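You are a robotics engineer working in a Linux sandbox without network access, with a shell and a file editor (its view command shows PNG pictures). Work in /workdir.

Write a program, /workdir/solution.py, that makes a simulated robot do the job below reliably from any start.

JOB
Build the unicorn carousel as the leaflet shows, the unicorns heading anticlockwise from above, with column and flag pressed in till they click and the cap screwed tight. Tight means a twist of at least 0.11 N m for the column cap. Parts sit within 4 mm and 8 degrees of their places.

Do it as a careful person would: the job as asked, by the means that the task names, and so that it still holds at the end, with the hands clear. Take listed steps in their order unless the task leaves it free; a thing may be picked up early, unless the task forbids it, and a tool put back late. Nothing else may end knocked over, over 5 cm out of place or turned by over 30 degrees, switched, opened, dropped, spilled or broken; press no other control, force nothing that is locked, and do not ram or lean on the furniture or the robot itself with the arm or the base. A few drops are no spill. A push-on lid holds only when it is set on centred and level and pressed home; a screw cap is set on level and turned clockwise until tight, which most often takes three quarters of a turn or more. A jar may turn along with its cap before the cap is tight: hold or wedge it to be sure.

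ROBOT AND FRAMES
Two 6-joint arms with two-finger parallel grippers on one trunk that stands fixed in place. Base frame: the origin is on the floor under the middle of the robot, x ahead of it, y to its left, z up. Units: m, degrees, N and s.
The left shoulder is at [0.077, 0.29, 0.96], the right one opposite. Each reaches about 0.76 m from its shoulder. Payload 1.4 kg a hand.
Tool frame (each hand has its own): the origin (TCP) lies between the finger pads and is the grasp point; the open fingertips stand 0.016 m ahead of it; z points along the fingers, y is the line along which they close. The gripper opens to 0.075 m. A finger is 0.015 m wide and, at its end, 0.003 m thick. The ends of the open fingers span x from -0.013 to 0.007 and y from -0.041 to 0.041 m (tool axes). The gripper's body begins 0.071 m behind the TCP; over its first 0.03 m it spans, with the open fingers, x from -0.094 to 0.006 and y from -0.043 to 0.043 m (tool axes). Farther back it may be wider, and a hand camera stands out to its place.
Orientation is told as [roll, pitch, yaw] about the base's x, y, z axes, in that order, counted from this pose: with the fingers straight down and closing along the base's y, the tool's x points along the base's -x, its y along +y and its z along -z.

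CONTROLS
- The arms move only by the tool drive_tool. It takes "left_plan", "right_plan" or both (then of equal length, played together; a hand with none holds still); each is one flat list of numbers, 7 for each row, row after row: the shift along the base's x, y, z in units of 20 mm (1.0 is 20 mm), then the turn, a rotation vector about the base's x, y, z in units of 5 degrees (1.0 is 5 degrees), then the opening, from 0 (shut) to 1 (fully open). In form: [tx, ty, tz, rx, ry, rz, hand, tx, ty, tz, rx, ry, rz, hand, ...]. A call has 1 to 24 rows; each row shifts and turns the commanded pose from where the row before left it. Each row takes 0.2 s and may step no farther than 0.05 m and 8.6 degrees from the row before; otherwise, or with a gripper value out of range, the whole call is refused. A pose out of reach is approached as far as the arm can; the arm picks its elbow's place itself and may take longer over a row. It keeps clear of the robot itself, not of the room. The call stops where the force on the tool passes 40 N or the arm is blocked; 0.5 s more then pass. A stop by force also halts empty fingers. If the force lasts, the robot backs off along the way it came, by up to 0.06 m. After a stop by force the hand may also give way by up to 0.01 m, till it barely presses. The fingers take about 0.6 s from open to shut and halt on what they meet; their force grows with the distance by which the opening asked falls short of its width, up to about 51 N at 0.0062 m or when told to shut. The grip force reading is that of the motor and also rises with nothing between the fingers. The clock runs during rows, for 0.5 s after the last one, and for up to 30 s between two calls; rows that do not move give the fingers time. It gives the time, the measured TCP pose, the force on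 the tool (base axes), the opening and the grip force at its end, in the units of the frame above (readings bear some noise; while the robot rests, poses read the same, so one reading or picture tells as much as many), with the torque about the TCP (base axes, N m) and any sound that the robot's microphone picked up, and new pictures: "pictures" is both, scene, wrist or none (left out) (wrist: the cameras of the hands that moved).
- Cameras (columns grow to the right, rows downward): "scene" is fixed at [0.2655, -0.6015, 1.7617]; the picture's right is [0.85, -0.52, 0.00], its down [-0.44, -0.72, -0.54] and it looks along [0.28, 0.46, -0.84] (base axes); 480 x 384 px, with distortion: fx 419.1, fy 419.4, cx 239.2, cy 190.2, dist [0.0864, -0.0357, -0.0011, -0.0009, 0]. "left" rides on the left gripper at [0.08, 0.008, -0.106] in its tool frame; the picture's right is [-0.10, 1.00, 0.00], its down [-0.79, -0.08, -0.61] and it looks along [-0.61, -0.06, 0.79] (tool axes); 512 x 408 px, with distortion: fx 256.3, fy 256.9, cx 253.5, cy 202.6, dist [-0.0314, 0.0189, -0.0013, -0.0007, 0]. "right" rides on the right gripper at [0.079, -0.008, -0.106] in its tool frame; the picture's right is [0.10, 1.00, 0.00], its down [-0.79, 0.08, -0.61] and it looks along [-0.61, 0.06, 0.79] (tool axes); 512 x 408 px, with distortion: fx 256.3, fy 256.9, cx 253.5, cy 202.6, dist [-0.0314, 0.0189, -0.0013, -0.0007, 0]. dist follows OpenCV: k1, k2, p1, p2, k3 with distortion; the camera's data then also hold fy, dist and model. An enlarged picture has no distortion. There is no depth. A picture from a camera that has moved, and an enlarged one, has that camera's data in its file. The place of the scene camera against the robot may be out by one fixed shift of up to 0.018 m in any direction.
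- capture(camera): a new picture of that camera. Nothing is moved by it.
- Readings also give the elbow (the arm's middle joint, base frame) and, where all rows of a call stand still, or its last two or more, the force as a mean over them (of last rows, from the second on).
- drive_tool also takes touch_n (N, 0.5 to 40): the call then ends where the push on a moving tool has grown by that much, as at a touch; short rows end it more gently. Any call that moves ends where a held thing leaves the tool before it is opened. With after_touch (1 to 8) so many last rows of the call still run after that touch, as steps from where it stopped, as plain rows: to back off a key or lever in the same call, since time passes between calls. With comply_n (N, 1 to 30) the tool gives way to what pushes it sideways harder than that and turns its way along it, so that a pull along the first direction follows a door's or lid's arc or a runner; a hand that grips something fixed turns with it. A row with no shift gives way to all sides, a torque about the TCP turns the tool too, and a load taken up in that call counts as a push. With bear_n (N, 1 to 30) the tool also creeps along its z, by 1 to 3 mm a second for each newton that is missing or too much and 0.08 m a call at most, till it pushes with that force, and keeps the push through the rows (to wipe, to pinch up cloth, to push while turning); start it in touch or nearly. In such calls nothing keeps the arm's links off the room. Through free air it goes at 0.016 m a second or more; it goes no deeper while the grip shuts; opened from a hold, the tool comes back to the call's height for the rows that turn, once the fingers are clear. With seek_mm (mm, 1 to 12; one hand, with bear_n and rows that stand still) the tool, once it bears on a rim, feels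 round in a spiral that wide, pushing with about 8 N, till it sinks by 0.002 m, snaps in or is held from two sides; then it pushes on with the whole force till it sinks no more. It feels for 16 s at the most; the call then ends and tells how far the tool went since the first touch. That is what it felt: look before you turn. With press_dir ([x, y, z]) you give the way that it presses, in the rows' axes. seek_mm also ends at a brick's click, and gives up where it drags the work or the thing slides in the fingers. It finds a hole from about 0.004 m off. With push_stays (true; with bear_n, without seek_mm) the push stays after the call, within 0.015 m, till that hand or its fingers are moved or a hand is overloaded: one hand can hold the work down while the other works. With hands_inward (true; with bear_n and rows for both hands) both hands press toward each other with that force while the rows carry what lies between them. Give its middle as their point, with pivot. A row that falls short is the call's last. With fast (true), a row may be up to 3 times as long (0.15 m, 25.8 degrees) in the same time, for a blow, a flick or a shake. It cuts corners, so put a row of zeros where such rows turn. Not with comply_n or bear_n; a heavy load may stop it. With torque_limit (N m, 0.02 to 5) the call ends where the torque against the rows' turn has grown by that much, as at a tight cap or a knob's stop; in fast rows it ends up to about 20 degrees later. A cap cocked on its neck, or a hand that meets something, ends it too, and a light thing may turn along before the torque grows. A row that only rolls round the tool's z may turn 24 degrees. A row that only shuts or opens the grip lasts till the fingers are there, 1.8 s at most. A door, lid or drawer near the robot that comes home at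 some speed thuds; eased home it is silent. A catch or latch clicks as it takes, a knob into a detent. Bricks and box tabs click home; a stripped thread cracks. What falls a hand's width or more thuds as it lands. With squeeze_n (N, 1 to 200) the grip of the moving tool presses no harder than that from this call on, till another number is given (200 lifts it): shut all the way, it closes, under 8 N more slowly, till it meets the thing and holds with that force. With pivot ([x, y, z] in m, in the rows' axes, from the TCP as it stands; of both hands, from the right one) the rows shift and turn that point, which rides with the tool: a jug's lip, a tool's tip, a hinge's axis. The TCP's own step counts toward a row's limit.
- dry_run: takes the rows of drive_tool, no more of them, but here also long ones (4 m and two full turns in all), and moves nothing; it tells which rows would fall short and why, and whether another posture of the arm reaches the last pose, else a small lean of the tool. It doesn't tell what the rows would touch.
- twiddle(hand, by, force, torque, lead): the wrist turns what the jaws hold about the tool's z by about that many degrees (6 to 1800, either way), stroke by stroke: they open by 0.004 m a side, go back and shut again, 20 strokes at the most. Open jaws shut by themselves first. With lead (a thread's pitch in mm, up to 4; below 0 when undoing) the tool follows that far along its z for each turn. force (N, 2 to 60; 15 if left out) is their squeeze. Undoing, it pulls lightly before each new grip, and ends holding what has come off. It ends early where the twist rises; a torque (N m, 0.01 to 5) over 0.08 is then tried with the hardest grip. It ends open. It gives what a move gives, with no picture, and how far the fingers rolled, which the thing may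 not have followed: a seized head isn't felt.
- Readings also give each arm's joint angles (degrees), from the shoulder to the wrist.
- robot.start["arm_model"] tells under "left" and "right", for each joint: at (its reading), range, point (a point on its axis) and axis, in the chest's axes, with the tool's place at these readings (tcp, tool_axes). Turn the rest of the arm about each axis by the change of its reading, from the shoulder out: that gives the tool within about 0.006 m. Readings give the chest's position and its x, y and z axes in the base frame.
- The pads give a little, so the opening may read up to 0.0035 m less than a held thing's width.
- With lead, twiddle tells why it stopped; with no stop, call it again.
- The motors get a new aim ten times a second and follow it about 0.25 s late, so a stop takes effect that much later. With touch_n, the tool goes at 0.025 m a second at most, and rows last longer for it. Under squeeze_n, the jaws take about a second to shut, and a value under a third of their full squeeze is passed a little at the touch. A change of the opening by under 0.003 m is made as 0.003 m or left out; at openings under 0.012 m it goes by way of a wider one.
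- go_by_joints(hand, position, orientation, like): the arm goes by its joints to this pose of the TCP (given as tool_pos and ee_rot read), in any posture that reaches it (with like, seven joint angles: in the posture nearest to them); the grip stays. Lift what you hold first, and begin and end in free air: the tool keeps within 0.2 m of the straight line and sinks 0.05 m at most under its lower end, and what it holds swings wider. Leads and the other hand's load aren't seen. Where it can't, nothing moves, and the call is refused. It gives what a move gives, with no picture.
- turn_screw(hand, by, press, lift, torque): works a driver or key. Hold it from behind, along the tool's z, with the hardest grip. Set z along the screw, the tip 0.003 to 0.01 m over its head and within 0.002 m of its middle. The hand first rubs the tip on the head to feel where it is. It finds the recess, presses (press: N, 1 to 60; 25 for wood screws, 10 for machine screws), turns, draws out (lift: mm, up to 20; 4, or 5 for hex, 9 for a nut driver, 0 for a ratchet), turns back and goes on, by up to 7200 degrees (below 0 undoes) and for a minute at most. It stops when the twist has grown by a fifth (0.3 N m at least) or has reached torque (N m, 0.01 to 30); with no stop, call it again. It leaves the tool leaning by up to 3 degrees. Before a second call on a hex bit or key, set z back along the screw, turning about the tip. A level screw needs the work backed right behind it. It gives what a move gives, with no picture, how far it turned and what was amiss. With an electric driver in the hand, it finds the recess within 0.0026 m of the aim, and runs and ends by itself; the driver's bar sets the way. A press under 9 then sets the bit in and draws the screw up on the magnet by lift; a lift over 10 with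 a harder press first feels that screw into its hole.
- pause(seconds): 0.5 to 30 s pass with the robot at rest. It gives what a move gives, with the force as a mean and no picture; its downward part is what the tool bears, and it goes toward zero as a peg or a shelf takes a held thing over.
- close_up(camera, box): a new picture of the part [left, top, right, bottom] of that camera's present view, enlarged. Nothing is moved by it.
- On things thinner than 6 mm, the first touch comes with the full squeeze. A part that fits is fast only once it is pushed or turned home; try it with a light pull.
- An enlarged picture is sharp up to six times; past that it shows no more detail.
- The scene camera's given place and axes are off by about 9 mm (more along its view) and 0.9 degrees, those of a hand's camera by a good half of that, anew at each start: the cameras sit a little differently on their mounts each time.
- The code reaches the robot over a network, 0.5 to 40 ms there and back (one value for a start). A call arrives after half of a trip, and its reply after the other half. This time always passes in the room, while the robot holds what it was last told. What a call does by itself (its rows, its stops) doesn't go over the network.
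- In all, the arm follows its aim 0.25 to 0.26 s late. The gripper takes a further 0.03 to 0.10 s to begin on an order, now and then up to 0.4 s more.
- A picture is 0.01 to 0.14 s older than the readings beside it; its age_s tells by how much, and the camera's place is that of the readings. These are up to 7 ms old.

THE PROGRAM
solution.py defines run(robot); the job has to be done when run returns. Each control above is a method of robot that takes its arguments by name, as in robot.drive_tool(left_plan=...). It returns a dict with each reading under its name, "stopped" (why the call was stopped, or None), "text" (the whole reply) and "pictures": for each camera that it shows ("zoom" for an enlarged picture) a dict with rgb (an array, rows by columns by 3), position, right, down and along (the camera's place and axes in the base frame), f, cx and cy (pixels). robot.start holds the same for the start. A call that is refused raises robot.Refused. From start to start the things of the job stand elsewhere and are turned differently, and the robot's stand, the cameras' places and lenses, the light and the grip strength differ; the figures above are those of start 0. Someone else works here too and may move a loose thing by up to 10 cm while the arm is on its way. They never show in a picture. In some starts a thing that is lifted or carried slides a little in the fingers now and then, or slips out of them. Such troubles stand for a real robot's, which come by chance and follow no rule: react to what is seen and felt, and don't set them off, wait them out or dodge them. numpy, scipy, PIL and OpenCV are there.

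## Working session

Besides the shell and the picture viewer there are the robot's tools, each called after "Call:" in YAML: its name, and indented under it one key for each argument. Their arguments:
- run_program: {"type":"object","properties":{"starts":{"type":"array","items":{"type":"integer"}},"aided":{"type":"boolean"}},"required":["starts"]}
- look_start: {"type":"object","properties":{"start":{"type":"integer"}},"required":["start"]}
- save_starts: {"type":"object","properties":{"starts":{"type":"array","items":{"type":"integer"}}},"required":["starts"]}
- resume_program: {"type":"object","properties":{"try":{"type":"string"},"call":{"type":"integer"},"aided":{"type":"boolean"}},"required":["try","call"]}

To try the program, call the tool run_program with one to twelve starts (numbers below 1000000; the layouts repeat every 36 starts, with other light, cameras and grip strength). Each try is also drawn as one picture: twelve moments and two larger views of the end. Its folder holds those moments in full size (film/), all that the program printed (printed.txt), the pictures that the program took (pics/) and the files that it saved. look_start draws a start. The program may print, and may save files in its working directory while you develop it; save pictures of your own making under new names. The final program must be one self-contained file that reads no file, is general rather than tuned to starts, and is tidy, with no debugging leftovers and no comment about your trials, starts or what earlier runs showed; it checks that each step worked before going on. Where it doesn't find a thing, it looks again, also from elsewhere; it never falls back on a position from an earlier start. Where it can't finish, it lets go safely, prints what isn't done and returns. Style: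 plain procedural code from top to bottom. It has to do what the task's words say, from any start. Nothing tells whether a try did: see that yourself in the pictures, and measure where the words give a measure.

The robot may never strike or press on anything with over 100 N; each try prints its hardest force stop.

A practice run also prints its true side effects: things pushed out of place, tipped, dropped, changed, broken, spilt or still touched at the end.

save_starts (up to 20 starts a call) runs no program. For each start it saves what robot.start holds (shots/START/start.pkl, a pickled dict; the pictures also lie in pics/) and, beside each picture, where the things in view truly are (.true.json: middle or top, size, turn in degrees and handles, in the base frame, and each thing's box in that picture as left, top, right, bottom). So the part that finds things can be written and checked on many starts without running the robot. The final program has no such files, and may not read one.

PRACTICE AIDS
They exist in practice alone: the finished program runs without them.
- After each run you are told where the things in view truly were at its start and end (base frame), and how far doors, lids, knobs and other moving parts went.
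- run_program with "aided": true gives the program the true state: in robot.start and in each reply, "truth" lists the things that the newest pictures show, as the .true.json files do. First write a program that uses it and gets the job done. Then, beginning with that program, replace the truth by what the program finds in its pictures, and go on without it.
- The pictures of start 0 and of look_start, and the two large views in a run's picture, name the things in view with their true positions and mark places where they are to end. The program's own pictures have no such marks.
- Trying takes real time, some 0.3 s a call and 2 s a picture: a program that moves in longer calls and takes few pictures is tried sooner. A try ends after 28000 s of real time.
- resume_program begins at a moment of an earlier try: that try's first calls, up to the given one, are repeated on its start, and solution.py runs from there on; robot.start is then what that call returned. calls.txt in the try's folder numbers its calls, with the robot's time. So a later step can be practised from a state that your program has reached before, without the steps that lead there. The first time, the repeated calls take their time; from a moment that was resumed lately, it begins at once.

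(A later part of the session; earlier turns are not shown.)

```bash
cd /workdir; cat src/60_vision.py src/65_views.py
```

```text
# ------------------------------------------------------------------------------ fitting outlines

SLIDE = 110


def snap(arm, centre=None, radius=1.0):
    """An undistorted picture from the hand's camera, enlarged round a point if one is given."""
    camera, lens, size = tool_now(arm) @ arm["mount"], arm["lens"], arm["size"]
    local = 0.4 * UP if centre is None else carry(inv(camera), centre)
    span = 2 * max(radius, 0.07) * lens["f"] * norm(local) / local[2] ** 2
    half = size / 2 * np.clip(span / size[1], 1 / 6, 1)
    middle = np.clip(local[:2] / local[2] * lens["f"] + [lens["cx"], lens["cy"]], half, size - half)
    corners = np.r_[middle - half, middle + half].tolist()
    told = WORLD["robot"].close_up(camera=arm["side"], box=corners)["pictures"]["zoom"]
    own = moved_balls(tool_now(arm), hand_balls(arm["width"])[:IN_VIEW])
    picture = {"rgb": told["rgb"], "f": told["f"], "centre": np.array([told["cx"], told["cy"]]),
               "pose": camera, "arm": arm, "scale": told["f"] / norm(local),
               "smooth": cv2.GaussianBlur(told["rgb"].astype(np.float32), (0, 0), 0.8),
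               "hands": np.r_[own, arm_balls(other(arm), posture(other(arm)), other(arm)["width"])]}
    snapped(picture, told)  #D
    return picture


def pixels(picture, points):
    local = carry(inv(picture["pose"]), points)
    return local[..., :2] / np.maximum(local[..., 2:], MM) * picture["f"] + picture["centre"]


def rays(picture, spots):
    flat = (np.asarray(spots, float) - picture["centre"]) / picture["f"]
    return unit(np.insert(flat, 2, 1, axis=-1)) @ picture["pose"][:3, :3].T


def on_level(picture, spots, height):
    """Where the rays through these pixels meet a level plane."""
    eye, along = picture["pose"][:3, 3], rays(picture, spots)
    return eye + along * (height - eye[2]) / np.minimum(along[..., 2:], -0.01)


def hidden_by_shape(shape, points, eye):
    """Which points, in the shape's frame, it hides from the eye."""
    way, hidden = eye - points, np.zeros(len(points), bool)
    with np.errstate(all="ignore"):
        for cx, cy, r0, z0, r1, z1 in shape["faces"]:
            x, y = points[:, 0] - cx, points[:, 1] - cy
            if abs(z1 - z0) < 1e-6:
                t = (z0 - points[:, 2]) / way[:, 2]
                r = np.hypot(x + t * way[:, 0], y + t * way[:, 1])
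                hidden |= (t > 0) & (t < 1) & ((r - r0) * (r - r1) < 0)
                continue
            slope = (r1 - r0) / (z1 - z0)
            r, growth = r0 + slope * (points[:, 2] - z0), slope * way[:, 2]
            a = way[:, 0] ** 2 + way[:, 1] ** 2 - growth ** 2
            b = x * way[:, 0] + y * way[:, 1] - r * growth
            root = np.sqrt(b * b - a * (x * x + y * y - r * r))
            for t in ((-b - root) / a, (-b + root) / a):
                z = points[:, 2] + t * way[:, 2]
                hidden |= (t > 0) & (t < 1) & ((z - z0) * (z - z1) < 0)
        for planes in shape["blocks"]:
            rate = way @ planes[:, :3].T + 1e-12
            t = (planes[:, 3] - 0.2 * MM - points @ planes[:, :3].T) / rate
            hidden |= np.where(rate < 0, t, 0).max(1) < np.where(rate > 0, t, 1).min(1)
    return hidden


def hidden_by_balls(spheres, points, eye):
    way, centres = points - eye, spheres[:, :3] - eye
    length, dots = np.sum(way ** 2, axis=-1)[..., None], way @ centres.T
    t = np.clip(dots / length, 0, 1)
    return (np.sum(centres ** 2, axis=1) - 2 * t * dots + t * t * length
            < spheres[:, 3] ** 2).any(-1)


def hidden_by_solids(things, points, eyes):
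    """A rough test for many eyes at once; gives a row for each eye."""
    hidden = np.zeros((len(eyes), len(points)), bool)
    for thing in things:
        back = inv(thing["pose"])
        origins = carry(back, eyes)[:, None]
        way = carry(back, points) - origins + 1e-9
        for solid in thing["shape"]["solids"]:
            start, half = origins - solid[:3], solid[3:6] + solid[6] * np.array([1, 1, 0])
            low, high = (-half - start) / way, (half - start) / way
            enter = np.minimum(low, high).max(-1).clip(0)
            leave = np.maximum(low, high).min(-1).clip(None, 0.98)
            hit = enter < leave
            if solid[6]:
                t = -np.sum(start[..., :2] * way[..., :2], -1) / np.sum(way[..., :2] ** 2, -1)
                nearest = start + np.clip(t, enter, leave)[..., None] * way
                hit &= norm(nearest[..., :2], axis=-1) < solid[6]
            hidden |= hit
    return hidden


def hidden_by_things(things, points, eye):
    hidden = np.zeros(len(points), bool)
    for thing in things:
        bound = np.r_[middle_of(thing), thing["shape"]["radius"]][None]
        near = hidden_by_balls(bound, points, eye) & ~hidden
        if near.any():
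            back = inv(thing["pose"])
            hidden[near] = hidden_by_shape(thing["shape"], carry(back, points[near]),
                                           carry(back, eye))
    return hidden


def outline(shape, eye, gap):
    """Points and tangents of the edges that the shape shows to the eye, in its own frame."""
    rows = []
    for cx, cy, r, z, out, up in shape["rims"]:
        count = int(np.clip(2 * np.pi * r / gap, 12, 120))
        c, s = [f(np.arange(count) * 2 * np.pi / count) for f in (np.cos, np.sin)]
        rows.append(np.c_[cx + r * c, cy + r * s, z + 0 * c, -s, c, 0 * c,
                          out * c, out * s, up + 0 * c])
    lines = [np.r_[ends, 0, 0, 0] for ends in shape["lines"]]
    for cx, cy, r0, z0, r1, z1 in shape["faces"]:
        if z1 - z0 > 2 * MM:
            slope = (r1 - r0) / (z1 - z0)
            cosine = (r0 + slope * (eye[2] - z0)) / (np.hypot(eye[0] - cx, eye[1] - cy) + 1e-9)
            for sign in (1, -1) if abs(cosine) < 0.95 else ():
                angle = bearing(eye - [cx, cy, 0]) + sign * np.arccos(cosine)
                c, s = np.cos(angle), np.sin(angle)
                lines.append(np.array([cx + r0 * c, cy + r0 * s, z0,
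                                       cx + r1 * c, cy + r1 * s, z1, c, s, -slope]))
    for row in lines:
        way = row[3:6] - row[:3]
        count = int(np.clip(norm(way) / gap, 1, 60))
        points = row[:3] + way * (np.arange(count)[:, None] + 0.5) / count
        rows.append(np.c_[points, np.tile(np.r_[unit(way), row[6:]], (count, 1))])
    rows = np.concatenate(rows)
    rows = rows[~hidden_by_shape(shape, rows[:, :3] + 0.25 * MM * rows[:, 6:], eye)]
    return rows[:, :3], rows[:, 3:6]


def drawn(picture, thing):
    """The visible points of a thing's outline: in its frame, in the picture, and their normals."""
    pose, eye = thing["pose"], picture["pose"][:3, 3]
    gap = 5 * norm(middle_of(thing) - eye) / picture["f"]
    local, tangents = outline(thing["shape"], carry(inv(pose), eye), gap)
    points = carry(pose, local)
    spots = pixels(picture, points)
    along = unit(pixels(picture, carry(pose, local + 1e-4 * tangents)) - spots)
    keep = (spots > 4).all(1) & (spots < np.array(picture["rgb"].shape[1::-1]) - 5).all(1)
    keep &= ~hidden_by_balls(picture["hands"], points, eye)
    others = [one for one in all_but(thing, thing.get("original")) if one.get("sure")]
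    keep[keep] = ~hidden_by_things(others, points[keep] + 0.3 * MM * unit(eye - points[keep]), eye)
    return local[keep], spots[keep], along[keep] @ [[0, 1], [-1, 0]]


def sample(image, spots):
    return cv2.remap(image, *spots.astype(np.float32).transpose(2, 0, 1), cv2.INTER_LINEAR,
                     borderMode=cv2.BORDER_REPLICATE)


def edge_scores(picture, things, reach):
    """How well the things' outlines lie on the picture's edges, for shifts up to reach pixels."""
    if "edges" not in picture:
        gx, gy = [cv2.Sobel(picture["smooth"], -1, *way, scale=0.125) for way in ((1, 0), (0, 1))]
        xx, xy, yy = (gx * gx).sum(2), (gx * gy).sum(2), (gy * gy).sum(2)
        picture["edges"] = [np.pad(cv2.GaussianBlur(
            ((xx * c * c + 2 * xy * c * s + yy * s * s) / (xx + yy + 25)) ** 3, (0, 0), 1.3), SLIDE)
            for c, s in [(float(np.cos(a)), float(np.sin(a))) for a in np.arange(12) * np.pi / 12]]
    size = 2 * reach + 1
    scores = np.full((size, size), 1e-6, np.float32)
    for thing in things:
        _, spots, normals = drawn(picture, thing)
        for (x, y), way in zip(np.round(spots).astype(int) + SLIDE - reach,
                               np.round(bearing(normals) * 12 / np.pi).astype(int) % 12):
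            scores += picture["edges"][way][y:y + size, x:x + size]
    return scores


def best_slide(picture, things, doubt):
    """The shift in pixels that lays the outlines of things, which may be off by doubt, best."""
    scale = picture["f"] / norm(middle_of(things[-1]) - picture["pose"][:3, 3])
    reach = int(np.clip(doubt * scale, 2, SLIDE))
    away = np.linspace(-1, 1, 2 * reach + 1) ** 2
    scores = edge_scores(picture, things, reach) * (1 - 0.12 * (away + away[:, None]))
    return np.array(np.unravel_index(scores.argmax(), scores.shape))[::-1] - reach


def find_edges(picture, thing, reach, slide=0):
    """For each point of the outline, the three strongest edges across it."""
    local, spots, normals = drawn(picture, thing)
    if len(local) < 5:
        return None
    steps = np.arange(-reach - 1, reach + 1.01, 0.5)
    across = (spots + slide)[:, None] + steps[:, None] * normals[:, None]
    along = normals[:, None, ::-1] * [1, -1]
    profile = sum(sample(picture["smooth"], across + k * along) for k in (-1, 0, 1)) / 3
    slope = cv2.GaussianBlur(norm(profile[:, 2:] - profile[:, :-2], axis=2), (5, 1), 1)
    before, here, after = slope[:, :-2], slope[:, 1:-1], slope[:, 2:]
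    peaks = np.where((here > before) & (here >= after), here, 0)
    top = np.arange(len(local))[:, None], np.argsort(-peaks, axis=1)[:, :3]
    offsets = steps[2:-2] + 0.25 * (before - after) / np.minimum(before - 2 * here + after, -1e-6)
    power = peaks[top]
    found = power > np.maximum(2.5, 0.2 * power[:, :1])
    levels = np.where(found, offsets[top], 1e3) + np.sum(normals * (spots + slide), 1)[:, None]
    return {"picture": picture, "thing": thing, "local": local, "normals": normals,
            "levels": levels, "power": power * found, "slide": slide}


def misfit(cue, slide=0):
    """How far each point of the outline lies from its nearest edge, and how strong that is."""
    spots = pixels(cue["picture"], carry(cue["thing"]["pose"], cue["local"])) + slide
    errors = np.sum(cue["normals"] * spots, 1)[:, None] - cue["levels"]
    nearest = np.arange(len(errors)), abs(errors).argmin(1)
    return errors[nearest], cue["power"][nearest]


def near(subject, shifts, turns, pose=None, reference=None):
    """A belief that a thing or camera has a pose, maybe relative to another, within mm and deg."""
    spread = np.r_[np.broadcast_to(shifts, 3) * MM, np.broadcast_to(turns, 3) * DEG]
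    return subject, reference, subject["pose"].copy() if pose is None else pose, spread


def improve(cues, beliefs, scale):
    """One Gauss-Newton step on the poses that the beliefs are about; gives the information."""
    free = list({id(belief[0]): belief[0] for belief in beliefs}.values())
    slots = {id(one): slice(6 * i, 6 * i + 6) for i, one in enumerate(free)}
    rows, errors = [], []

    def add(error, blocks):
        row = np.zeros((len(error), 6 * len(free)))
        for one, block in blocks:
            if id(one) in slots:
                row[:, slots[id(one)]] = block
        rows.append(row)
        errors.append(error)

    for cue in cues:
        picture, thing, normals = cue["picture"], cue["thing"], cue["normals"]
        error, power = misfit(cue, cue["slide"])
        weight = (np.sqrt(np.minimum(power / 12, 1) * min(1, 80 / len(error)))
                  / (1 + (error / scale) ** 2))
        error = error - np.sum(normals * cue["slide"], 1)
        cue["slide"] = 0
        points = carry(thing["pose"], cue["local"])
        local = carry(inv(picture["pose"]), points)
        pull = np.c_[normals, -np.sum(normals * local[:, :2], 1) / local[:, 2]]
        pull = pull * (weight * picture["f"] / local[:, 2])[:, None] @ picture["pose"][:3, :3].T
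        add(weight * error, [(one, sign * np.c_[pull, np.cross(points - one["pose"][:3, 3], pull)])
                             for one, sign in ((thing, 1), (picture, -1))])
    for subject, reference, pose, spread in beliefs:
        expected = pose if reference is None else reference["pose"] @ pose
        own = np.kron(np.eye(2), expected[:3, :3].T) / spread[:, None]
        blocks = [(subject, own)]
        if reference is not None:
            lever = np.eye(6)
            lever[:3, 3:] = np.cross(np.eye(3), expected[:3, 3] - reference["pose"][:3, 3]).T
            blocks.append((reference, -own @ lever))
        add(own @ difference(subject["pose"], expected), blocks)
    matrix = np.concatenate(rows)
    information = matrix.T @ matrix
    step = -np.linalg.solve(information, matrix.T @ np.concatenate(errors))
    for one in free:
        one["pose"] = nudged(one["pose"], step[slots[id(one)]])
    return information


def fit(pictures, searches, beliefs):
    """Lay outlines on the pictures' edges. searches: groups of things and how far off each may be.

    Each thing's "match" then tells, for each picture, the share of its outline that fits.
    """
    things, cues = [thing for group, _ in searches for thing in group], []
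    for picture, (group, doubt) in itertools.product(pictures, searches):
        slide = best_slide(picture, group, doubt) if doubt else 0
        cues += [find_edges(picture, thing, 8, slide) for thing in group]
    for reach, scales in ((0, (5, 5, 4)), (8, (4, 3, 2)), (5, (2, 1.5, 1)), (3, (0.8, 0.8))):
        if reach:
            cues = [find_edges(picture, thing, reach) for picture in pictures for thing in things]
        for scale in scales:
            information = improve([cue for cue in cues if cue], beliefs, scale)
    for i, thing in enumerate(things):
        own = cues[i::len(things)]
        thing["match"] = np.array([np.mean(abs(misfit(cue)[0]) < 1.2) if cue else 0 for cue in own])
        thing["points"] = np.array([len(cue["local"]) if cue else 0 for cue in own])
    fitted(pictures, things, cues)  #D
    return information


def share_of(things, which=slice(None)):
    """The share of these things' outlines that lay on edges in some pictures of the last fit."""
    return (sum(np.sum((thing["match"] * thing["points"])[which]) for thing in things)
            / (sum(np.sum(thing["points"][which]) for thing in things) + 10))
# ---------------------------------------------------------------------------------------- views

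def viewpoints(arm, aims, radius, distances, elevations, obstacles=None, count=5000):
    """Random clear postures from which the hand's camera sees a ball round one of the aims."""
    lens = arm["lens"]
    spots = RANDOM.uniform(0, arm["size"], (1000, 2))
    sights = unit(np.insert((spots - [lens["cx"], lens["cy"]]) / lens["f"], 2, 1, axis=1))
    ranges = RANDOM.uniform(*distances, 1000)
    hand = moved_balls(inv(arm["mount"]), hand_balls(arm["width"])[:IN_VIEW])
    spare = np.arccos(sights @ unit(hand[:, :3]).T) - hand[:, 3] / norm(hand[:, :3], axis=1)
    rim = np.minimum(spots, arm["size"] - spots).min(1) / lens["f"] * sights[:, 2] ** 2
    spare = np.minimum(spare.min(1), rim) * ranges * (sights[:, 2] > 0.8)
    chosen = RANDOM.choice(np.flatnonzero(spare > min(radius, np.quantile(spare, 0.98))), count)
    centres = RANDOM.choice(np.reshape(aims, (-1, 3)), count)
    heading = bearing(centres - arm["root"][:3, 3]) + RANDOM.uniform(-110, 110, count) * DEG
    cameras = (hand_pose(heading, RANDOM.uniform(-35, 100, count) * DEG)
               @ turn(Z, RANDOM.uniform(-60, 60, count) * DEG) @ arm["mount"])
    along = np.einsum("nij,nj->ni", cameras[:, :3, :3], sights[chosen])
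    cameras[:, :3, 3] = centres - along * ranges[chosen, None]
    joints = solve_joints(arm["root"], cameras @ inv(arm["mount"]))
    elevation = np.arcsin(-along[:, 2]) / DEG
    good = (leeway(joints) > 3 * DEG) & (elevation > elevations[0]) & (elevation < elevations[1])
    joints = joints[good][:250]
    return joints[room(arm, joints, obstacles) > 0.025]


def sightlines(arm, postures, points, things):
    """For each posture and point: whether the camera sees it, and the way from it to the camera."""
    cameras, lens = tool_pose(arm["root"], postures) @ arm["mount"], arm["lens"]
    local, eyes = carry(inv(cameras), points), cameras[:, :3, 3]
    spots = local[..., :2] / np.maximum(local[..., 2:], MM) * lens["f"] + [lens["cx"], lens["cy"]]
    seen = ((spots > 8) & (spots < arm["size"] - 8)).all(-1)
    own = moved_balls(inv(arm["mount"]), hand_balls(arm["width"])[:IN_VIEW])
    beside = arm_balls(other(arm), posture(other(arm)), other(arm)["width"])
    for row, eye, ahead in zip(seen, eyes, local):
        row[row] = ~(hidden_by_balls(own, ahead[row], np.zeros(3))
                     | hidden_by_balls(beside, points[row], eye))
    solid = [thing for thing in things if thing["kind"] != "unknown"]
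    return seen & ~hidden_by_solids(solid, points, eyes), eyes[:, None] - points


def tour(arm, postures, points, things, count, near_enough):
    """Visit postures that between them show the points well and from different sides."""
    seen, ways = sightlines(arm, postures, points, things)
    wanted = seen / np.maximum(norm(ways, axis=-1), near_enough) ** 3 * (0.3 + unit(ways)[..., 2])
    for _ in range(count):
        gain = wanted.sum(1) / (wanted.sum(1).max(initial=0) + 1e-9)
        i = go_to_one(arm, postures, 0.05 * effort(arm, postures) - gain)
        yield
        apart = norm(unit(ways) - unit(ways[i]), axis=-1)
        wanted = wanted * np.where(seen[i], 0.55 * np.minimum(apart, 0.9), 1)


def go_to_one(arm, postures, costs):
    """Travel to the cheapest of some postures that there is a way to."""
    for i in np.argsort(costs)[:4]:
        path = find_way(arm, postures[i])
        if path:
            follow(arm, path)
            return i
    raise Trouble(f"no posture for the {arm['side']} arm to go to")


def effort(arm, postures):
    return norm((postures - posture(arm)) * [1, 1, 1, 0.5, 0.5, 0.3], axis=-1)


def park(arm):
    """Draw the arm back to its own side."""
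    rest = np.array([15 * arm["sign"], -15, 90, 75, 0, 0]) * DEG
    if effort(arm, rest) > 5 * DEG:
        travel(arm, rest)


# ---------------------------------------------------------------------------------- calibration

CALIBRATION_SPREAD = np.r_[[6 * MM] * 3, [DEG] * 3, [3 * MM] * 3, [0.5 * DEG] * 3,
                           0, [1.5 * DEG] * 5, [0.3] * 12]


def set_calibration(arm, values):
    values = values * CALIBRATION_SPREAD
    arm.update(root=arm["stand"] @ twist(values[:6]), mount=arm["given mount"] @ twist(values[6:12]),
               offset=values[12:18], sag=SAG * (1 + values[18:24]), play=PLAY * (1 + values[24:]))


def solve_calibration(base, views):
    """Fit both arms' errors and the base's place to the views; gives each view's misfit."""
    count = len(CALIBRATION_SPREAD)

    def misfits(values):
        base["pose"] = shift(*values[-2:] * 0.01, TABLE)
        errors = []
        for arm, own, part in zip(WORLD["arms"], views, values[:-2].reshape(2, count)):
            set_calibration(arm, part)
            if own:
                read, torques, slack, seen, weights, _ = map(np.array, zip(*own))
                joints = read + arm["offset"] + arm["sag"] * torques - arm["play"] * slack
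                error = difference(tool_pose(arm["root"], joints) @ arm["mount"] @ seen, base["pose"])
                errors.append(np.einsum("nij,nj->ni", weights, error))
        return np.concatenate(errors)

    first = np.r_[np.zeros(2 * count), base["pose"][:2, 3] / 0.01]
    result = least_squares(lambda values: np.r_[misfits(values).ravel(), values[:-2]], first,
                           method="lm", xtol=1e-4, ftol=1e-4)
    WORLD["calibration"] = result.x  #D
    return norm(misfits(result.x), axis=1)


def view_base(arm, base, doubt):
    """One sighting of the base for the calibration, or None."""
    picture = snap(arm, middle_of(base), 0.07 + doubt)
    trial = {**base, "original": base}
    for attempt in range(20):
        jitter = RANDOM.normal(0, min(attempt, 1), 6) * np.repeat([0.4 * doubt, 2.5 * DEG], 3)
        trial["pose"] = nudged(base["pose"], jitter * [1, 1, 1, 1, 1, 0])
        information = fit([picture], [([trial], doubt + 0.01)], [near(trial, 40, 10, base["pose"])])
        if trial["match"][0] > 0.7 and trial["points"][0] > 120:
            spread = inv(information) / 4 + np.diag(np.r_[[0.25 * MM] * 3, [0.06 * DEG] * 2, 1] ** 2)
            return (arm["read"], weight_torques(arm["read"]), arm["slack"],
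                    inv(picture["pose"]) @ trial["pose"], np.linalg.cholesky(inv(spread)).T,
                    table_grey(picture, trial))
    return None


def table_grey(picture, base):
    """The colour of the bare table round the base."""
    points, eye = carry(base["pose"], circle(80, 0, 60) * MM), picture["pose"][:3, 3]
    points = points[~hidden_by_things([base], points, eye)]
    return np.median(sample(picture["smooth"], pixels(picture, points)[None])[0], axis=0)


def calibrate(base):
    """Look at the base from many postures and learn how the arms and cameras truly stand."""
    views = [[], []]
    for arm, own in zip(WORLD["arms"], views):
        park(other(arm))
        been, missed = [posture(arm)], 0
        while len(own) < 9:
            postures = viewpoints(arm, middle_of(base), 0.07 if own else 0.085, (0.22, 0.45),
                                  (35 if own else 55, 85))
            apart = norm((postures[:, None] - np.array(been)) * [2, 1, 1, 1, 1, 0.6], axis=2).min(1)
            go_to_one(arm, postures, -apart if own else effort(arm, postures))
            been.append(posture(arm))
            view = view_base(arm, base, 0.04 if len(own) < 2 else 0.015)
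            missed += view is None
            if missed > 2 + len(own):
                return False
            if view:
                own.append(view)
                misfits = solve_calibration(base, views)
        arm["grey"] = np.median([view[-1] for view in own], axis=0)
        say("cal", arm["side"], missed, misfits.round(1), arm["grey"])  #D
    return misfits.max() < 10
```

```bash
cd /workdir; cat src/75_plans.py src/80_handling.py
```

```text
# ------------------------------------------------------------------------------ planning grasps

LIFT = 0.045


def grasps(kind, count):
    """Random poses of the hand in a part's frame, and a cost for how little of it the pads hold."""
    _, low, high, _, *sides = HOLDS[kind]
    around = RANDOM.choice(sides[0], count) if sides else RANDOM.uniform(0, 360, count)
    poses = (shift(z=RANDOM.uniform(low, high, count) * MM)
             @ hand_pose(around * DEG, RANDOM.uniform(-180, 180, count) * DEG)
             @ shift(RANDOM.uniform(-3, 8, count) * MM, 0, RANDOM.triangular(-13, -13, 6, count) * MM))
    axis = lattice([0], [0], np.linspace(low, high, 25)) * MM
    x, _, z = np.moveaxis(carry(inv(poses), axis) / MM, -1, 0)
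    held = ((x < 6) & (z < 15) & (z > -12) & (x > z - 19) & (x > -16)).mean(1) * (high - low)
    return poses, 3 * np.maximum(1 - held / min(high - low, 16), 0) ** 2 + 9 * (held < 4)


def upward(arm, tools, heights):
    """The postures for each tool pose, raised by each of the heights."""
    return solve_joints(arm["root"], shift(z=np.asarray(heights)) @ tools[:, None])


def awkwardness(joints):
    """A cost for joints near their ends and for a stretched elbow, which is hard to steer."""
    spare = leeway(joints)
    return np.where(spare > 0, np.exp(-abs(spare) / (6 * DEG))
                    + np.exp((48 * DEG - joints[..., 2]) / (14 * DEG)), np.inf)


def strain(arm, tools, rise, low=0.0):
    """A quick cost for tool poses that are reached from above: joint ranges, slope and table."""
    corners = [(7, 0, 16), (-4, 0, 16), (-92, 0, -60), (-44, 0, -190), (87, 0, -115)]
    heights = carry(tools, np.array(corners) * MM)[..., 2] + low - TABLE
    good = (heights > np.array([0, 0, 15, 35, 28]) * MM).all(1) & (abs(tools[:, 2, 1]) < 0.45)
    costs = np.full(len(tools), np.inf)
    costs[good] = awkwardness(upward(arm, tools[good], (0, rise))).max(1) + 4 * tools[good, 2, 1] ** 2
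    return costs


def crowding(arm, joints, opening, obstacles):
    """A cost for coming near things; the fingertips may come very near to what things lie on."""
    spheres = arm_balls(arm, joints, opening)
    spheres[..., 2 * len(FINGER):, 3] += 3 * MM
    flat = [thing for thing in obstacles if thing["kind"].endswith("board")]
    others = [thing for thing in obstacles if not thing["kind"].endswith("board")]
    below, beside = gaps(spheres, flat), gaps(spheres, others, 0)
    cost = np.exp(-abs(below) / MM) + 2 * np.exp(-abs(beside) / (2.5 * MM))
    return np.where((below > 0) & (beside > 0) & (own_gap(arm, joints) > 0.01), cost, np.inf)


def cheapest(costs, count):
    order = np.argsort(costs)[:count]
    return order[np.isfinite(costs[order])]


def way_out(arm, tool, opening, obstacles):
    """The tool pose to which the open hand best draws back from a grasp, or None."""
    share = np.array([0, 0.35, 0.65, 1])[:, None]
    steps = unit(share * UP - (1 - share) * tool[:3, 2])[:, None] * np.arange(10)[:, None] * 0.008
    poses = shift(*np.moveaxis(steps, -1, 0)) @ tool
    joints = solve_joints(arm["root"], poses)
    free = gaps(arm_balls(arm, np.nan_to_num(joints), opening), obstacles)
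    good = np.cumprod((leeway(joints) > -2 * DEG) & (free > np.minimum(free[:, :1], 2 * MM) - MM), 1)
    scores = np.where(good, np.minimum(free, 0.016) - 0.0002 * abs(np.arange(10) - 5), -1)
    scores += 0.5 * np.minimum(free[:, 1:4], 6 * MM).mean(1, keepdims=True)
    best = np.unravel_index(scores.argmax(), scores.shape)
    return poses[best] if good[best] and free[best] > 6 * MM else None


def fitting_grasps(kind, count=3000):
    """Grasps in which the hand meets the part only with its pads."""
    if "grasps" not in SHAPES[kind]:
        poses, costs = grasps(kind, 4 * count)
        keep = cheapest(costs + RANDOM.uniform(0, 1.5, len(costs)), 2 * count)
        free = gaps(moved_balls(poses[keep], hand_balls((HOLDS[kind][0] + 8) * MM)),
                    [{"shape": SHAPES[kind], "pose": np.eye(4)}], -1)
        good = free > 0.5 * MM
        poses, costs = poses[keep[good]], costs[keep[good]] + np.exp(-free[good] / MM)
        mouths = carry(inv(poses @ WORLD["arms"][0]["mount"]), FITS[kind][3] * MM * UP)
        aside = np.arctan2(abs(mouths[:, 1]), mouths[:, 2])
        SHAPES[kind]["grasps"] = poses, costs + np.clip(aside / (10 * DEG) - 2.6, 0, 2)
    poses, costs = SHAPES[kind]["grasps"]
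    if kind == "flag" or "unicorn" in kind:
        return poses, costs
    chosen = RANDOM.integers(0, len(poses), 8 * count)
    return turn(Z, RANDOM.uniform(0, 360, len(chosen)) * DEG) @ poses[chosen], costs[chosen]


def ways_to_take(arm, thing):
    """Grasps by which this arm can lift a part: poses in its frame, openings and costs."""
    holds, costs = fitting_grasps(thing["kind"], 12000 if thing["kind"] == "flag" else 3000)
    tools = thing["pose"] @ holds
    costs = costs + strain(arm, tools, LIFT)
    keep = cheapest(costs + RANDOM.uniform(0, 2, len(costs)), 900)
    spare = RANDOM.choice([3 * MM, 5 * MM, 8 * MM, 8 * MM], len(keep))
    openings = np.minimum(HOLDS[thing["kind"]][0] * MM + 2 * spare, JAW)
    costs = costs[keep] + 1.5 * np.exp(-spare / (3 * MM))
    joints = upward(arm, tools[keep], (0, 0.02, LIFT))
    for level in range(3):
        good = np.isfinite(costs)
        costs[good] += crowding(arm, joints[good, level], openings[good], all_but(thing)) / (1 + level)
    best = cheapest(costs, 500)
    return holds[keep[best]], openings[best], costs[best]


def ways_to_put(arm, kind, holds, costs, goal, obstacles, count=20):
    """Of these grasps and the goal's poses, the pairs that let a part be set down from above.

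    Gives the grasp's and the pose's number, the height of letting go and the cost; best first.
    """
    pairs = np.unique(RANDOM.integers(0, [len(holds), len(goal["poses"])], (20000, 2)), axis=0)
    tools = goal["poses"][pairs[:, 1]] @ holds[pairs[:, 0]]
    costs = (costs[pairs[:, 0]] + goal["costs"][pairs[:, 1]]
             + 2 * strain(arm, tools, goal["rise"], goal["drop"]))
    keep = cheapest(costs + RANDOM.uniform(0, 1, len(costs)), 600)
    heights = np.linspace(0, goal["rise"], int(goal["rise"] / 0.015) + 2)
    joints, costs = upward(arm, tools[keep], heights), costs[keep]
    crowds = np.full(joints.shape[:2], np.inf)
    last = np.searchsorted(heights, goal["drop"], "right") - 1
    crowds[:, last] = crowding(arm, joints[:, last], (HOLDS[kind][0] + 6) * MM, obstacles)
    good = cheapest(costs + crowds[:, last], 120)
    for level in set(range(len(heights))) - {last}:
        crowds[good, level] = crowding(arm, joints[good, level], (HOLDS[kind][0] + 6) * MM, obstacles)
    totals = (np.maximum.accumulate(crowds[:, ::-1], axis=1)[:, ::-1] + heights / 0.025)[:, :last + 1]
    costs = costs + totals.min(1)
    return [(*pairs[keep[i]], heights[totals[i].argmin()], costs[i]) for i in cheapest(costs, count)]


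def goal_for(job):
    """The poses in which a part may end up, and from how high it comes and may be let go."""
    seated, _, clear, _, _ = FITS[job["kind"]]
    yaws = np.zeros(1) if "unicorn" in job["kind"] else np.arange(0, 360, 3.0)
    return {"poses": job["carrier"]["pose"] @ job["seat"] @ turn(Z, yaws * DEG), "costs": 0 * yaws,
            "rise": (clear - seated + 14) * MM, "drop": 0.05 * (job["carrier"]["kind"] == "pole")}


def plan_transfer(thing, goal):
    """The best way to take a part and to set it down at the goal, or None."""
    plans = []
    for arm in WORLD["arms"]:
        holds, openings, costs = ways_to_take(arm, thing)
        if not len(holds):
            continue
        for i, j, _, cost in ways_to_put(arm, thing["kind"], holds, costs, goal, all_but(thing)):
            if way_out(arm, thing["pose"] @ holds[i], openings[i], WORLD["things"]) is not None:
                plans.append({"arm": arm, "thing": thing, "hold": holds[i], "opening": openings[i],
                              "target": goal["poses"][j], "cost": cost})
                break
    return min(plans, key=lambda plan: plan["cost"], default=None)


def free_places(thing, count=1500):
    """Random poses in which a part would rest between or on the boards, clear of everything."""
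    shape = thing["shape"]
    boards = np.array([board["pose"][:2, 3] for board in things_of("pole board", "unicorn board")])
    low, high = np.array([boards[:, 0].mean() - 0.14, boards[:, 1].min() - 0.1]), boards.max(0) + 0.1
    spin = RANDOM.uniform(0, 360, count) * (thing["kind"] != "flag" and "unicorn" not in thing["kind"])
    poses = (shift(*RANDOM.uniform(low, high, (count, 2)).T) @ turn(Z, RANDOM.uniform(0, 7, count))
             @ turn(X, RANDOM.choice(shape["rests"][:2], count) * DEG) @ turn(Z, spin * DEG)
             @ shift(*-shape["middle"]))
    corners = carry(poses, shape["corners"])
    ground = ground_under(corners + 0.012 * unit(corners - corners.mean(1, keepdims=True)))
    poses[:, 2, 3] += ground.max(1) - corners[..., 2].min(1) + MM
    good = (np.ptp(ground, axis=1) == 0) & (corners[..., 0].min(1) > low[0] - 0.02)
    raised = moved_balls(shift(z=0.012) @ poses, shape["balls"])
    flat = [one for one in all_but(thing) if one["kind"].endswith("board")]
    good &= gaps(raised, flat) > 0.008
    return poses[good & (gaps(raised, all_but(thing, *flat), 0) > 0.025)]


def stopover(thing, goal):
    """As a goal, the places on the table from which a part could best be taken to its goal."""
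    places = free_places(thing)
    totals = np.full(len(places), 6.0)
    holds, costs = fitting_grasps(thing["kind"])
    for arm in WORLD["arms"]:
        for i, _, _, cost in ways_to_put(arm, thing["kind"], holds, costs, goal, all_but(thing), 120):
            totals = np.minimum(totals, cost + strain(arm, places @ holds[i], LIFT))
    return {"poses": places, "costs": totals, "rise": LIFT, "drop": 0}
# ------------------------------------------------------------------------------- handling parts

ROUGH = np.r_[[1.2 * MM] * 3, [2 * DEG] * 3]


def take(plan):
    """Go to a part, check in a picture that it is still there, grip it and lift it."""
    arm, thing = plan["arm"], plan["thing"]
    width, _, _, squeeze, *_ = HOLDS[thing["kind"]]
    park(other(arm))
    set_jaws(arm, plan["opening"], squeeze_n=squeeze)
    before = thing["pose"]
    ready = way_out(arm, before @ plan["hold"], plan["opening"], WORLD["things"])
    travel(arm, solve_joints(arm["root"], ready))
    picture = snap(arm, middle_of(thing), thing["shape"]["radius"] + 0.02)
    share = refine(thing, [picture], [before], 5 * MM, (2.5, 3))
    lay_down(thing, [picture])
    say("take", thing["kind"], arm["side"], f"share {share:.2f}", md(difference(thing["pose"], before)))  #D
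    if share < 0.45:
        thing.update(pose=before, sure=False)
        raise Trouble(f"the {thing['kind']} is not where it was")
    tool = thing["pose"] @ plan["hold"]
    ready = shift(*(tool - before @ plan["hold"])[:3, 3]) @ ready
    if abs(carry(inv(ready), tool_now(arm)[:3, 3])[1]) > 1.5 * MM:
        glide(arm, ready)
    glide(arm, tool)
    say("  at", md(difference(tool_now(arm), tool)))  #D
    settle(arm, tool, np.zeros(3), ROUGH, 2)
    say("  settled", md(difference(tool_now(arm), tool)))  #D
    set_jaws(arm, 0)
    say("  width", mm(arm["width"]), WORLD["reply"][arm["side"] + "_gripper_force"], md(difference(tool_now(arm), tool)))  #D
    arm.update(held=thing, grip=inv(plan["hold"]))
    check_grip(arm)
    glide(arm, shift(z=LIFT) @ tool)
    say("  lifted", md(difference(tool_now(arm), shift(z=LIFT) @ tool)), dg(arm["command"] - arm["read"]), arm["wrench"])  #D
    check_grip(arm)


def check_grip(arm):
    kind = arm["held"]["kind"]
    if not 0.8 * HOLDS[kind][0] - 2.5 < arm["width"] / MM < HOLDS[kind][0] + 2:
        raise Trouble(f"the hand is not holding the {kind} properly")


def let_go(arm, thing):
    """Open the hand and draw it back from a thing."""
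    width = HOLDS[thing["kind"]][0] * MM
    arm["held"] = None
    tool = tool_now(arm)
    openings = np.minimum(width + np.array([14, 10, 6]) * MM, JAW)
    free = gaps(moved_balls(tool, hand_balls(openings)), all_but(thing))
    set_jaws(arm, openings[np.argmax(np.minimum(free, 2.5 * MM))])
    away = way_out(arm, tool, arm["opening"], WORLD["things"])
    glide(arm, shift(z=0.03) @ tool if away is None else away)


def set_down(arm, target):
    """Lay the held part on the table."""
    thing, tool = arm["held"], target @ inv(arm["grip"])
    travel(arm, solve_joints(arm["root"], shift(z=LIFT) @ tool))
    check_grip(arm)
    glide(arm, shift(z=-2 * MM) @ tool, learn=False)
    thing["pose"] = target
    let_go(arm, thing)


def fetch(thing, goal):
    """Take a part so that it can go to its goal; if need be, lay it down better first."""
    for _ in range(4):
        plan = plan_transfer(thing, goal)
        if plan:
            take(plan)
            return plan["arm"]
        plan = plan_transfer(thing, stopover(thing, goal))
        if plan is None:
            break
        take(plan)
        set_down(plan["arm"], plan["target"])
        locate(thing)
    raise Trouble(f"the {thing['kind']} cannot be taken")


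def carousel():
    """The base and all that has been put on it, each after its carrier."""
    return things_of("base") + WORLD.setdefault("built", [])


def attach(thing, job):
    yaw = bearing((inv(job["carrier"]["pose"] @ job["seat"]) @ thing["pose"])[:3, 0])
    thing.update(carrier=job["carrier"], seat=job["seat"] @ turn(Z, yaw), placed=True, sure=True)
    WORLD["built"].append(thing)


def ride(fitted=()):
    """Put the models of the carousel's parts on their seats, except those that were just fitted."""
    for thing in carousel()[1:]:
        if not any(thing is one for one in fitted):
            thing["pose"] = thing["carrier"]["pose"] @ thing["seat"]


def spin_model(angle):
    deck = things_of("deck")[0]
    deck["seat"] = deck["seat"] @ turn(Z, angle)
    ride()


def find_spin(picture, span):
    """Turn the deck's model by up to span degrees till its holes and poles fit the picture."""
    riders = [thing for thing in carousel() if thing["kind"] in ("deck", "pole")]
    angles, scores = np.arange(-span, span + 1, 1.5) * DEG, []
    poses = [thing["pose"] for thing in riders]
    for angle in angles:
        for thing, pose in zip(riders, poses):
            thing["pose"] = poses[0] @ turn(Z, angle) @ inv(poses[0]) @ pose
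        scores.append(edge_scores(picture, riders, 1).max() + 4 * (angle == 0))
    if angles[np.argmax(scores)]: say("  spin found", dg(angles[np.argmax(scores)]), np.round(np.sort(scores)[[-1, -2, -5, 0]]))  #D
    spin_model(angles[np.argmax(scores)])


def watch(arm, point, sweep):
    """Bring the other hand's camera to where it sees a point from another side than this one's."""
    watcher = other(arm)
    busy = [one for joints in sweep for one in arm_things(arm, joints)]
    obstacles = WORLD["things"] + busy + arm_things(arm)
    postures = np.vstack([viewpoints(watcher, point, radius, (0.17, 0.38), (10, 65), obstacles)
                          for radius in (0.04, 0.07)])
    around = np.vstack([carry(one["pose"], one["shape"]["corners"]) for one in carousel() + [arm["held"]] if one])
    around = around[np.argsort(norm(around - point, axis=1).clip(0.09) + RANDOM.uniform(0, 0.01, len(around)))[:40]]
    mouth = sightlines(watcher, postures, point + circle(0.008, 0.002, 8), all_but(arm["held"]))[0].mean(1)
    rest = sightlines(watcher, postures, around, [])[0].mean(1)
    ways = carry(tool_pose(watcher["root"], postures), watcher["mount"][:3, 3]) - point
    own = unit(carry(tool_now(arm), arm["mount"][:3, 3]) - point)
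    across = norm(np.cross(unit(ways), own), axis=1)
    costs = (-3 * mouth - 3 * rest - 2.5 * across + 3 * norm(ways, axis=1)
             + abs(unit(ways)[:, 2] - 0.5) + 0.1 * effort(watcher, postures))
    i = go_to_one(watcher, postures, costs)
    say("watch", f"seen {mouth[i]:.2f} {rest[i]:.2f} across {across[i]:.2f}", mm(ways[i]))  #D


def carousel_beliefs(anchors, doubt):
    base = anchors[0]
    return [near(base, (doubt, doubt, 1.5), (0.3, 0.3, 0.1), shift(*base["pose"][:2, 3], TABLE))] + [
        near(one, *LOOSENESS.get(one["kind"], (0.25, 0.5)), one["seat"], one["carrier"])
        for one in anchors[1:]]


def look(arm, point, thing=None, spread=(1, 1), span=9):
    """Fit the carousel, and a thing that may be off by spread, in both hands' pictures.

    The other arm's picture finds the carousel. Then this arm's camera is taken to be right, so
    that all comes out in this arm's own frame. The deck may have spun by span degrees.
    """
    pictures = [snap(one, point, 0.095) for one in (arm, other(arm))]
    anchors = [one for one in carousel() if one["kind"] in ANCHORS]
    base, camera, decks = anchors[0], pictures[1]["pose"], anchors[1:2]
    home = shift(*base["pose"][:2, 3], TABLE)
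    for attempt in range(5):
        base["pose"], pictures[1]["pose"] = home, camera
        if attempt:
            base["pose"] = nudged(home, RANDOM.normal(0, np.r_[[2 * MM] * 3, DEG, DEG, 0]))
        ride()
        fit(pictures[1:], [(anchors, (8 + 4 * attempt) * MM)], carousel_beliefs(anchors, 8))
        if decks:
            find_spin(pictures[1], span)
        beliefs = carousel_beliefs(anchors, 3) + [near(pictures[1], 2, 0.4)]
        fit(pictures, [(anchors, 5 * MM)], beliefs)
        if share_of(anchors) > 0.72 - 0.04 * attempt:
            break
        say("  poor", f"{share_of(anchors, 0):.2f} {share_of(anchors, 1):.2f}")  #D
    else:
        base["pose"] = home
        ride()
        raise Trouble("the carousel is not as it was")
    if thing:
        was = thing["pose"]  #D
        fit(pictures, [(anchors, 0), ([thing], 2.5 * spread[0] * MM)], beliefs + [near(thing, *spread)])
        if thing is arm["held"]:
            arm["grip"] = inv(tool_now(arm)) @ thing["pose"]
        say("look", thing["kind"], thing["match"], thing["points"], md(difference(thing["pose"], was)))  #D
    for deck in decks:
        deck["seat"] = deck["seat"] @ turn(Z, bearing((inv(base["pose"] @ deck["seat"]) @ deck["pose"])[:3, 0]))
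    ride(anchors)
    say("  anchors", f"{share_of(anchors, 0):.2f} {share_of(anchors, 1):.2f}", sum(one["points"] for one in anchors), "base", md(difference(base["pose"], home)), "cam", md(difference(pictures[1]["pose"], camera)))  #D
    return pictures


def target_for(job, thing, height):
    """Where a held part has to be at this height in its carrier's frame; round ones keep their yaw."""
    pose = job["carrier"]["pose"] @ job["seat"] @ shift(z=height * MM - job["seat"][2, 3])
    if "unicorn" in job["kind"]:
        return pose
    return pose @ turn(Z, bearing((inv(pose) @ thing["pose"])[:3, 0]))


def bring(arm, job):
    """Carry the held part to above its place; gives the height at which it is to be let go."""
    thing, goal = arm["held"], goal_for(job)
    park(other(arm))
    options = ways_to_put(arm, job["kind"], inv(arm["grip"])[None], np.zeros(1), goal, all_but(thing))
    if not options:
        raise Trouble(f"the {job['kind']} cannot be put on with this grip")
    _, j, drop, _ = options[0]
    sweep = upward(arm, (goal["poses"][j] @ inv(arm["grip"]))[None], np.linspace(goal["rise"], drop, 3))[0]
    travel(arm, sweep[0])
    check_grip(arm)
    _, meets, _, mouth, _ = FITS[job["kind"]]
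    watch(arm, carry(target_for(job, thing, meets), mouth * MM * UP), sweep)
    return drop


def aim(arm, job, gap):
    """Bring the held part's mouth to just above its carrier's, checked in pictures.

    Its last way down is to be made by the shoulder alone, whose arc is allowed for. It is aimed a
    little short, for the soft wrist lets it slide outward as soon as it touches.
    """
    thing = arm["held"]
    _, meets, _, mouth, slack = FITS[job["kind"]]
    mouth = mouth * MM * UP
    tolerance = np.r_[slack * MM, slack * MM, 1.3 * MM, DEG, DEG, (3 if "unicorn" in job["kind"] else 20) * DEG]
    for attempt in range(5):
        target, point = target_for(job, thing, meets), carry(arm["grip"], mouth)
        joints = solve_joints(arm["root"], target @ inv(arm["grip"]))
        frames = link_frames(arm["root"], joints)
        x, y, z = jacobian(frames, carry(frames[6], point))[:3] @ give_for(arm, joints, point, UP)
        joints[1] -= gap / norm((target[:3, 3] - arm["root"][:3, 3])[:2])
        goal = shift(*np.array([x, y]) * -0.7 * MM / max(np.hypot(x, y), z)) @ tool_pose(arm["root"], joints)
        error = difference(goal @ shift(*point), tool_now(arm) @ shift(*point))
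        say("aim", attempt, md(error))  #D
        if attempt and abs(error / tolerance).max() < 1.2 + 0.15 * attempt:
            return
        if norm(error[:3]) > 6 * MM:
            glide(arm, shift(z=2 * MM) @ goal)
        settle(arm, goal, point, tolerance, 5)
        say("  settled", md(difference(goal @ shift(*point), tool_now(arm) @ shift(*point))))  #D
        look(arm, carry(target, mouth), thing)


def offset_of(job, thing):
    """Where a part's mouth is, in mm, from where it meets its carrier's."""
    _, meets, _, mouth, _ = FITS[job["kind"]]
    return carry(inv(target_for(job, thing, meets)) @ thing["pose"], mouth * MM * UP) / MM - mouth * UP


def engage(arm, job):
    """Get the held part started on its carrier."""
    thing = arm["held"]
    _, meets, _, mouth, _ = FITS[job["kind"]]
    for _ in range(4):
        aim(arm, job, 2.5 * MM)
        for depth in (4, 6):
            plunge(arm, job, depth)
            look(arm, carry(thing["pose"], mouth * MM * UP), thing)
            offset = offset_of(job, thing)
            say("engage", offset)  #D
            if norm(offset[:2]) > 2.5:
                break
            if offset[2] < -2.3:
                return
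        glide(arm, shift(z=(7 - offset[2]) * MM) @ tool_now(arm))
        look(arm, carry(thing["pose"], mouth * MM * UP), thing, (2, 3))
    raise Trouble(f"the {job['kind']} does not go on")


def height_of(job, thing):
    """How high a part is in its carrier's frame, in mm."""
    return carry(inv(job["carrier"]["pose"]), thing["pose"][:3, 3])[2] / MM


def plunge(arm, job, depth):
    """Lower the held part into its carrier's mouth with the shoulder alone."""
    way = np.array([0, 1, 0, 0, 0, 0])
    drop = (height_of(job, arm["held"]) - FITS[job["kind"]][1] + depth) * MM
    joints = posture(arm)
    angle = drop / norm((arm["held"]["pose"][:3, 3] - arm["root"][:3, 3])[:2])
    rows = [np.where(way, command_for(arm, joints + way * angle * part, way), arm["command"])
            for part in (0, 0.3, 0.55, 0.8, 1)]
    drive(arm, rows)
    say("plunge", f"{height_of(job, arm['held']) - FITS[job['kind']][1]:.1f}", dg(posture(arm) - joints), arm["wrench"])  #D


def lower(arm, job, height, force=0.0):
    """Slide the held part down to a height on its carrier, leaning on it with a force."""
    thing = arm["held"]
    target = target_for(job, thing, height)
    start, end = tool_now(arm), target @ inv(arm["grip"])
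    step = difference(end, start)
    count = int(norm(step[:3]) / (5 * MM)) + 3
    path = solve_joints(arm["root"], np.array([nudged(start, step * part)
                                               for part in np.linspace(0, 1, count + 1)]))
    if leeway(path).min() < -3.5 * DEG:
        raise Trouble("the way down is out of reach")
    rows, way, anchor = [], np.zeros(6), path[0]
    for k, joints in enumerate(path[1:]):
        moving = abs(joints - anchor) > 0.15 * DEG
        way, anchor = np.where(moving, np.sign(joints - anchor), way), np.where(moving, joints, anchor)
        rows.append(command_for(arm, joints, way))
    mouth = carry(arm["grip"], FITS[job["kind"]][3] * MM * UP)
    give = give_for(arm, path[-1], mouth, -target[:3, 2])
    forces = np.r_[np.minimum(0.3 * np.arange(count), min(force, 1)), np.linspace(min(force, 1), force, int(force / 4) + 2)]
    drive(arm, [rows[min(k, count - 1)] + give * push for k, push in enumerate(forces)])
    say("lower", force, f"{height_of(job, thing) - height:.1f}", md(difference(thing["pose"], target)), arm["wrench"])  #D
```

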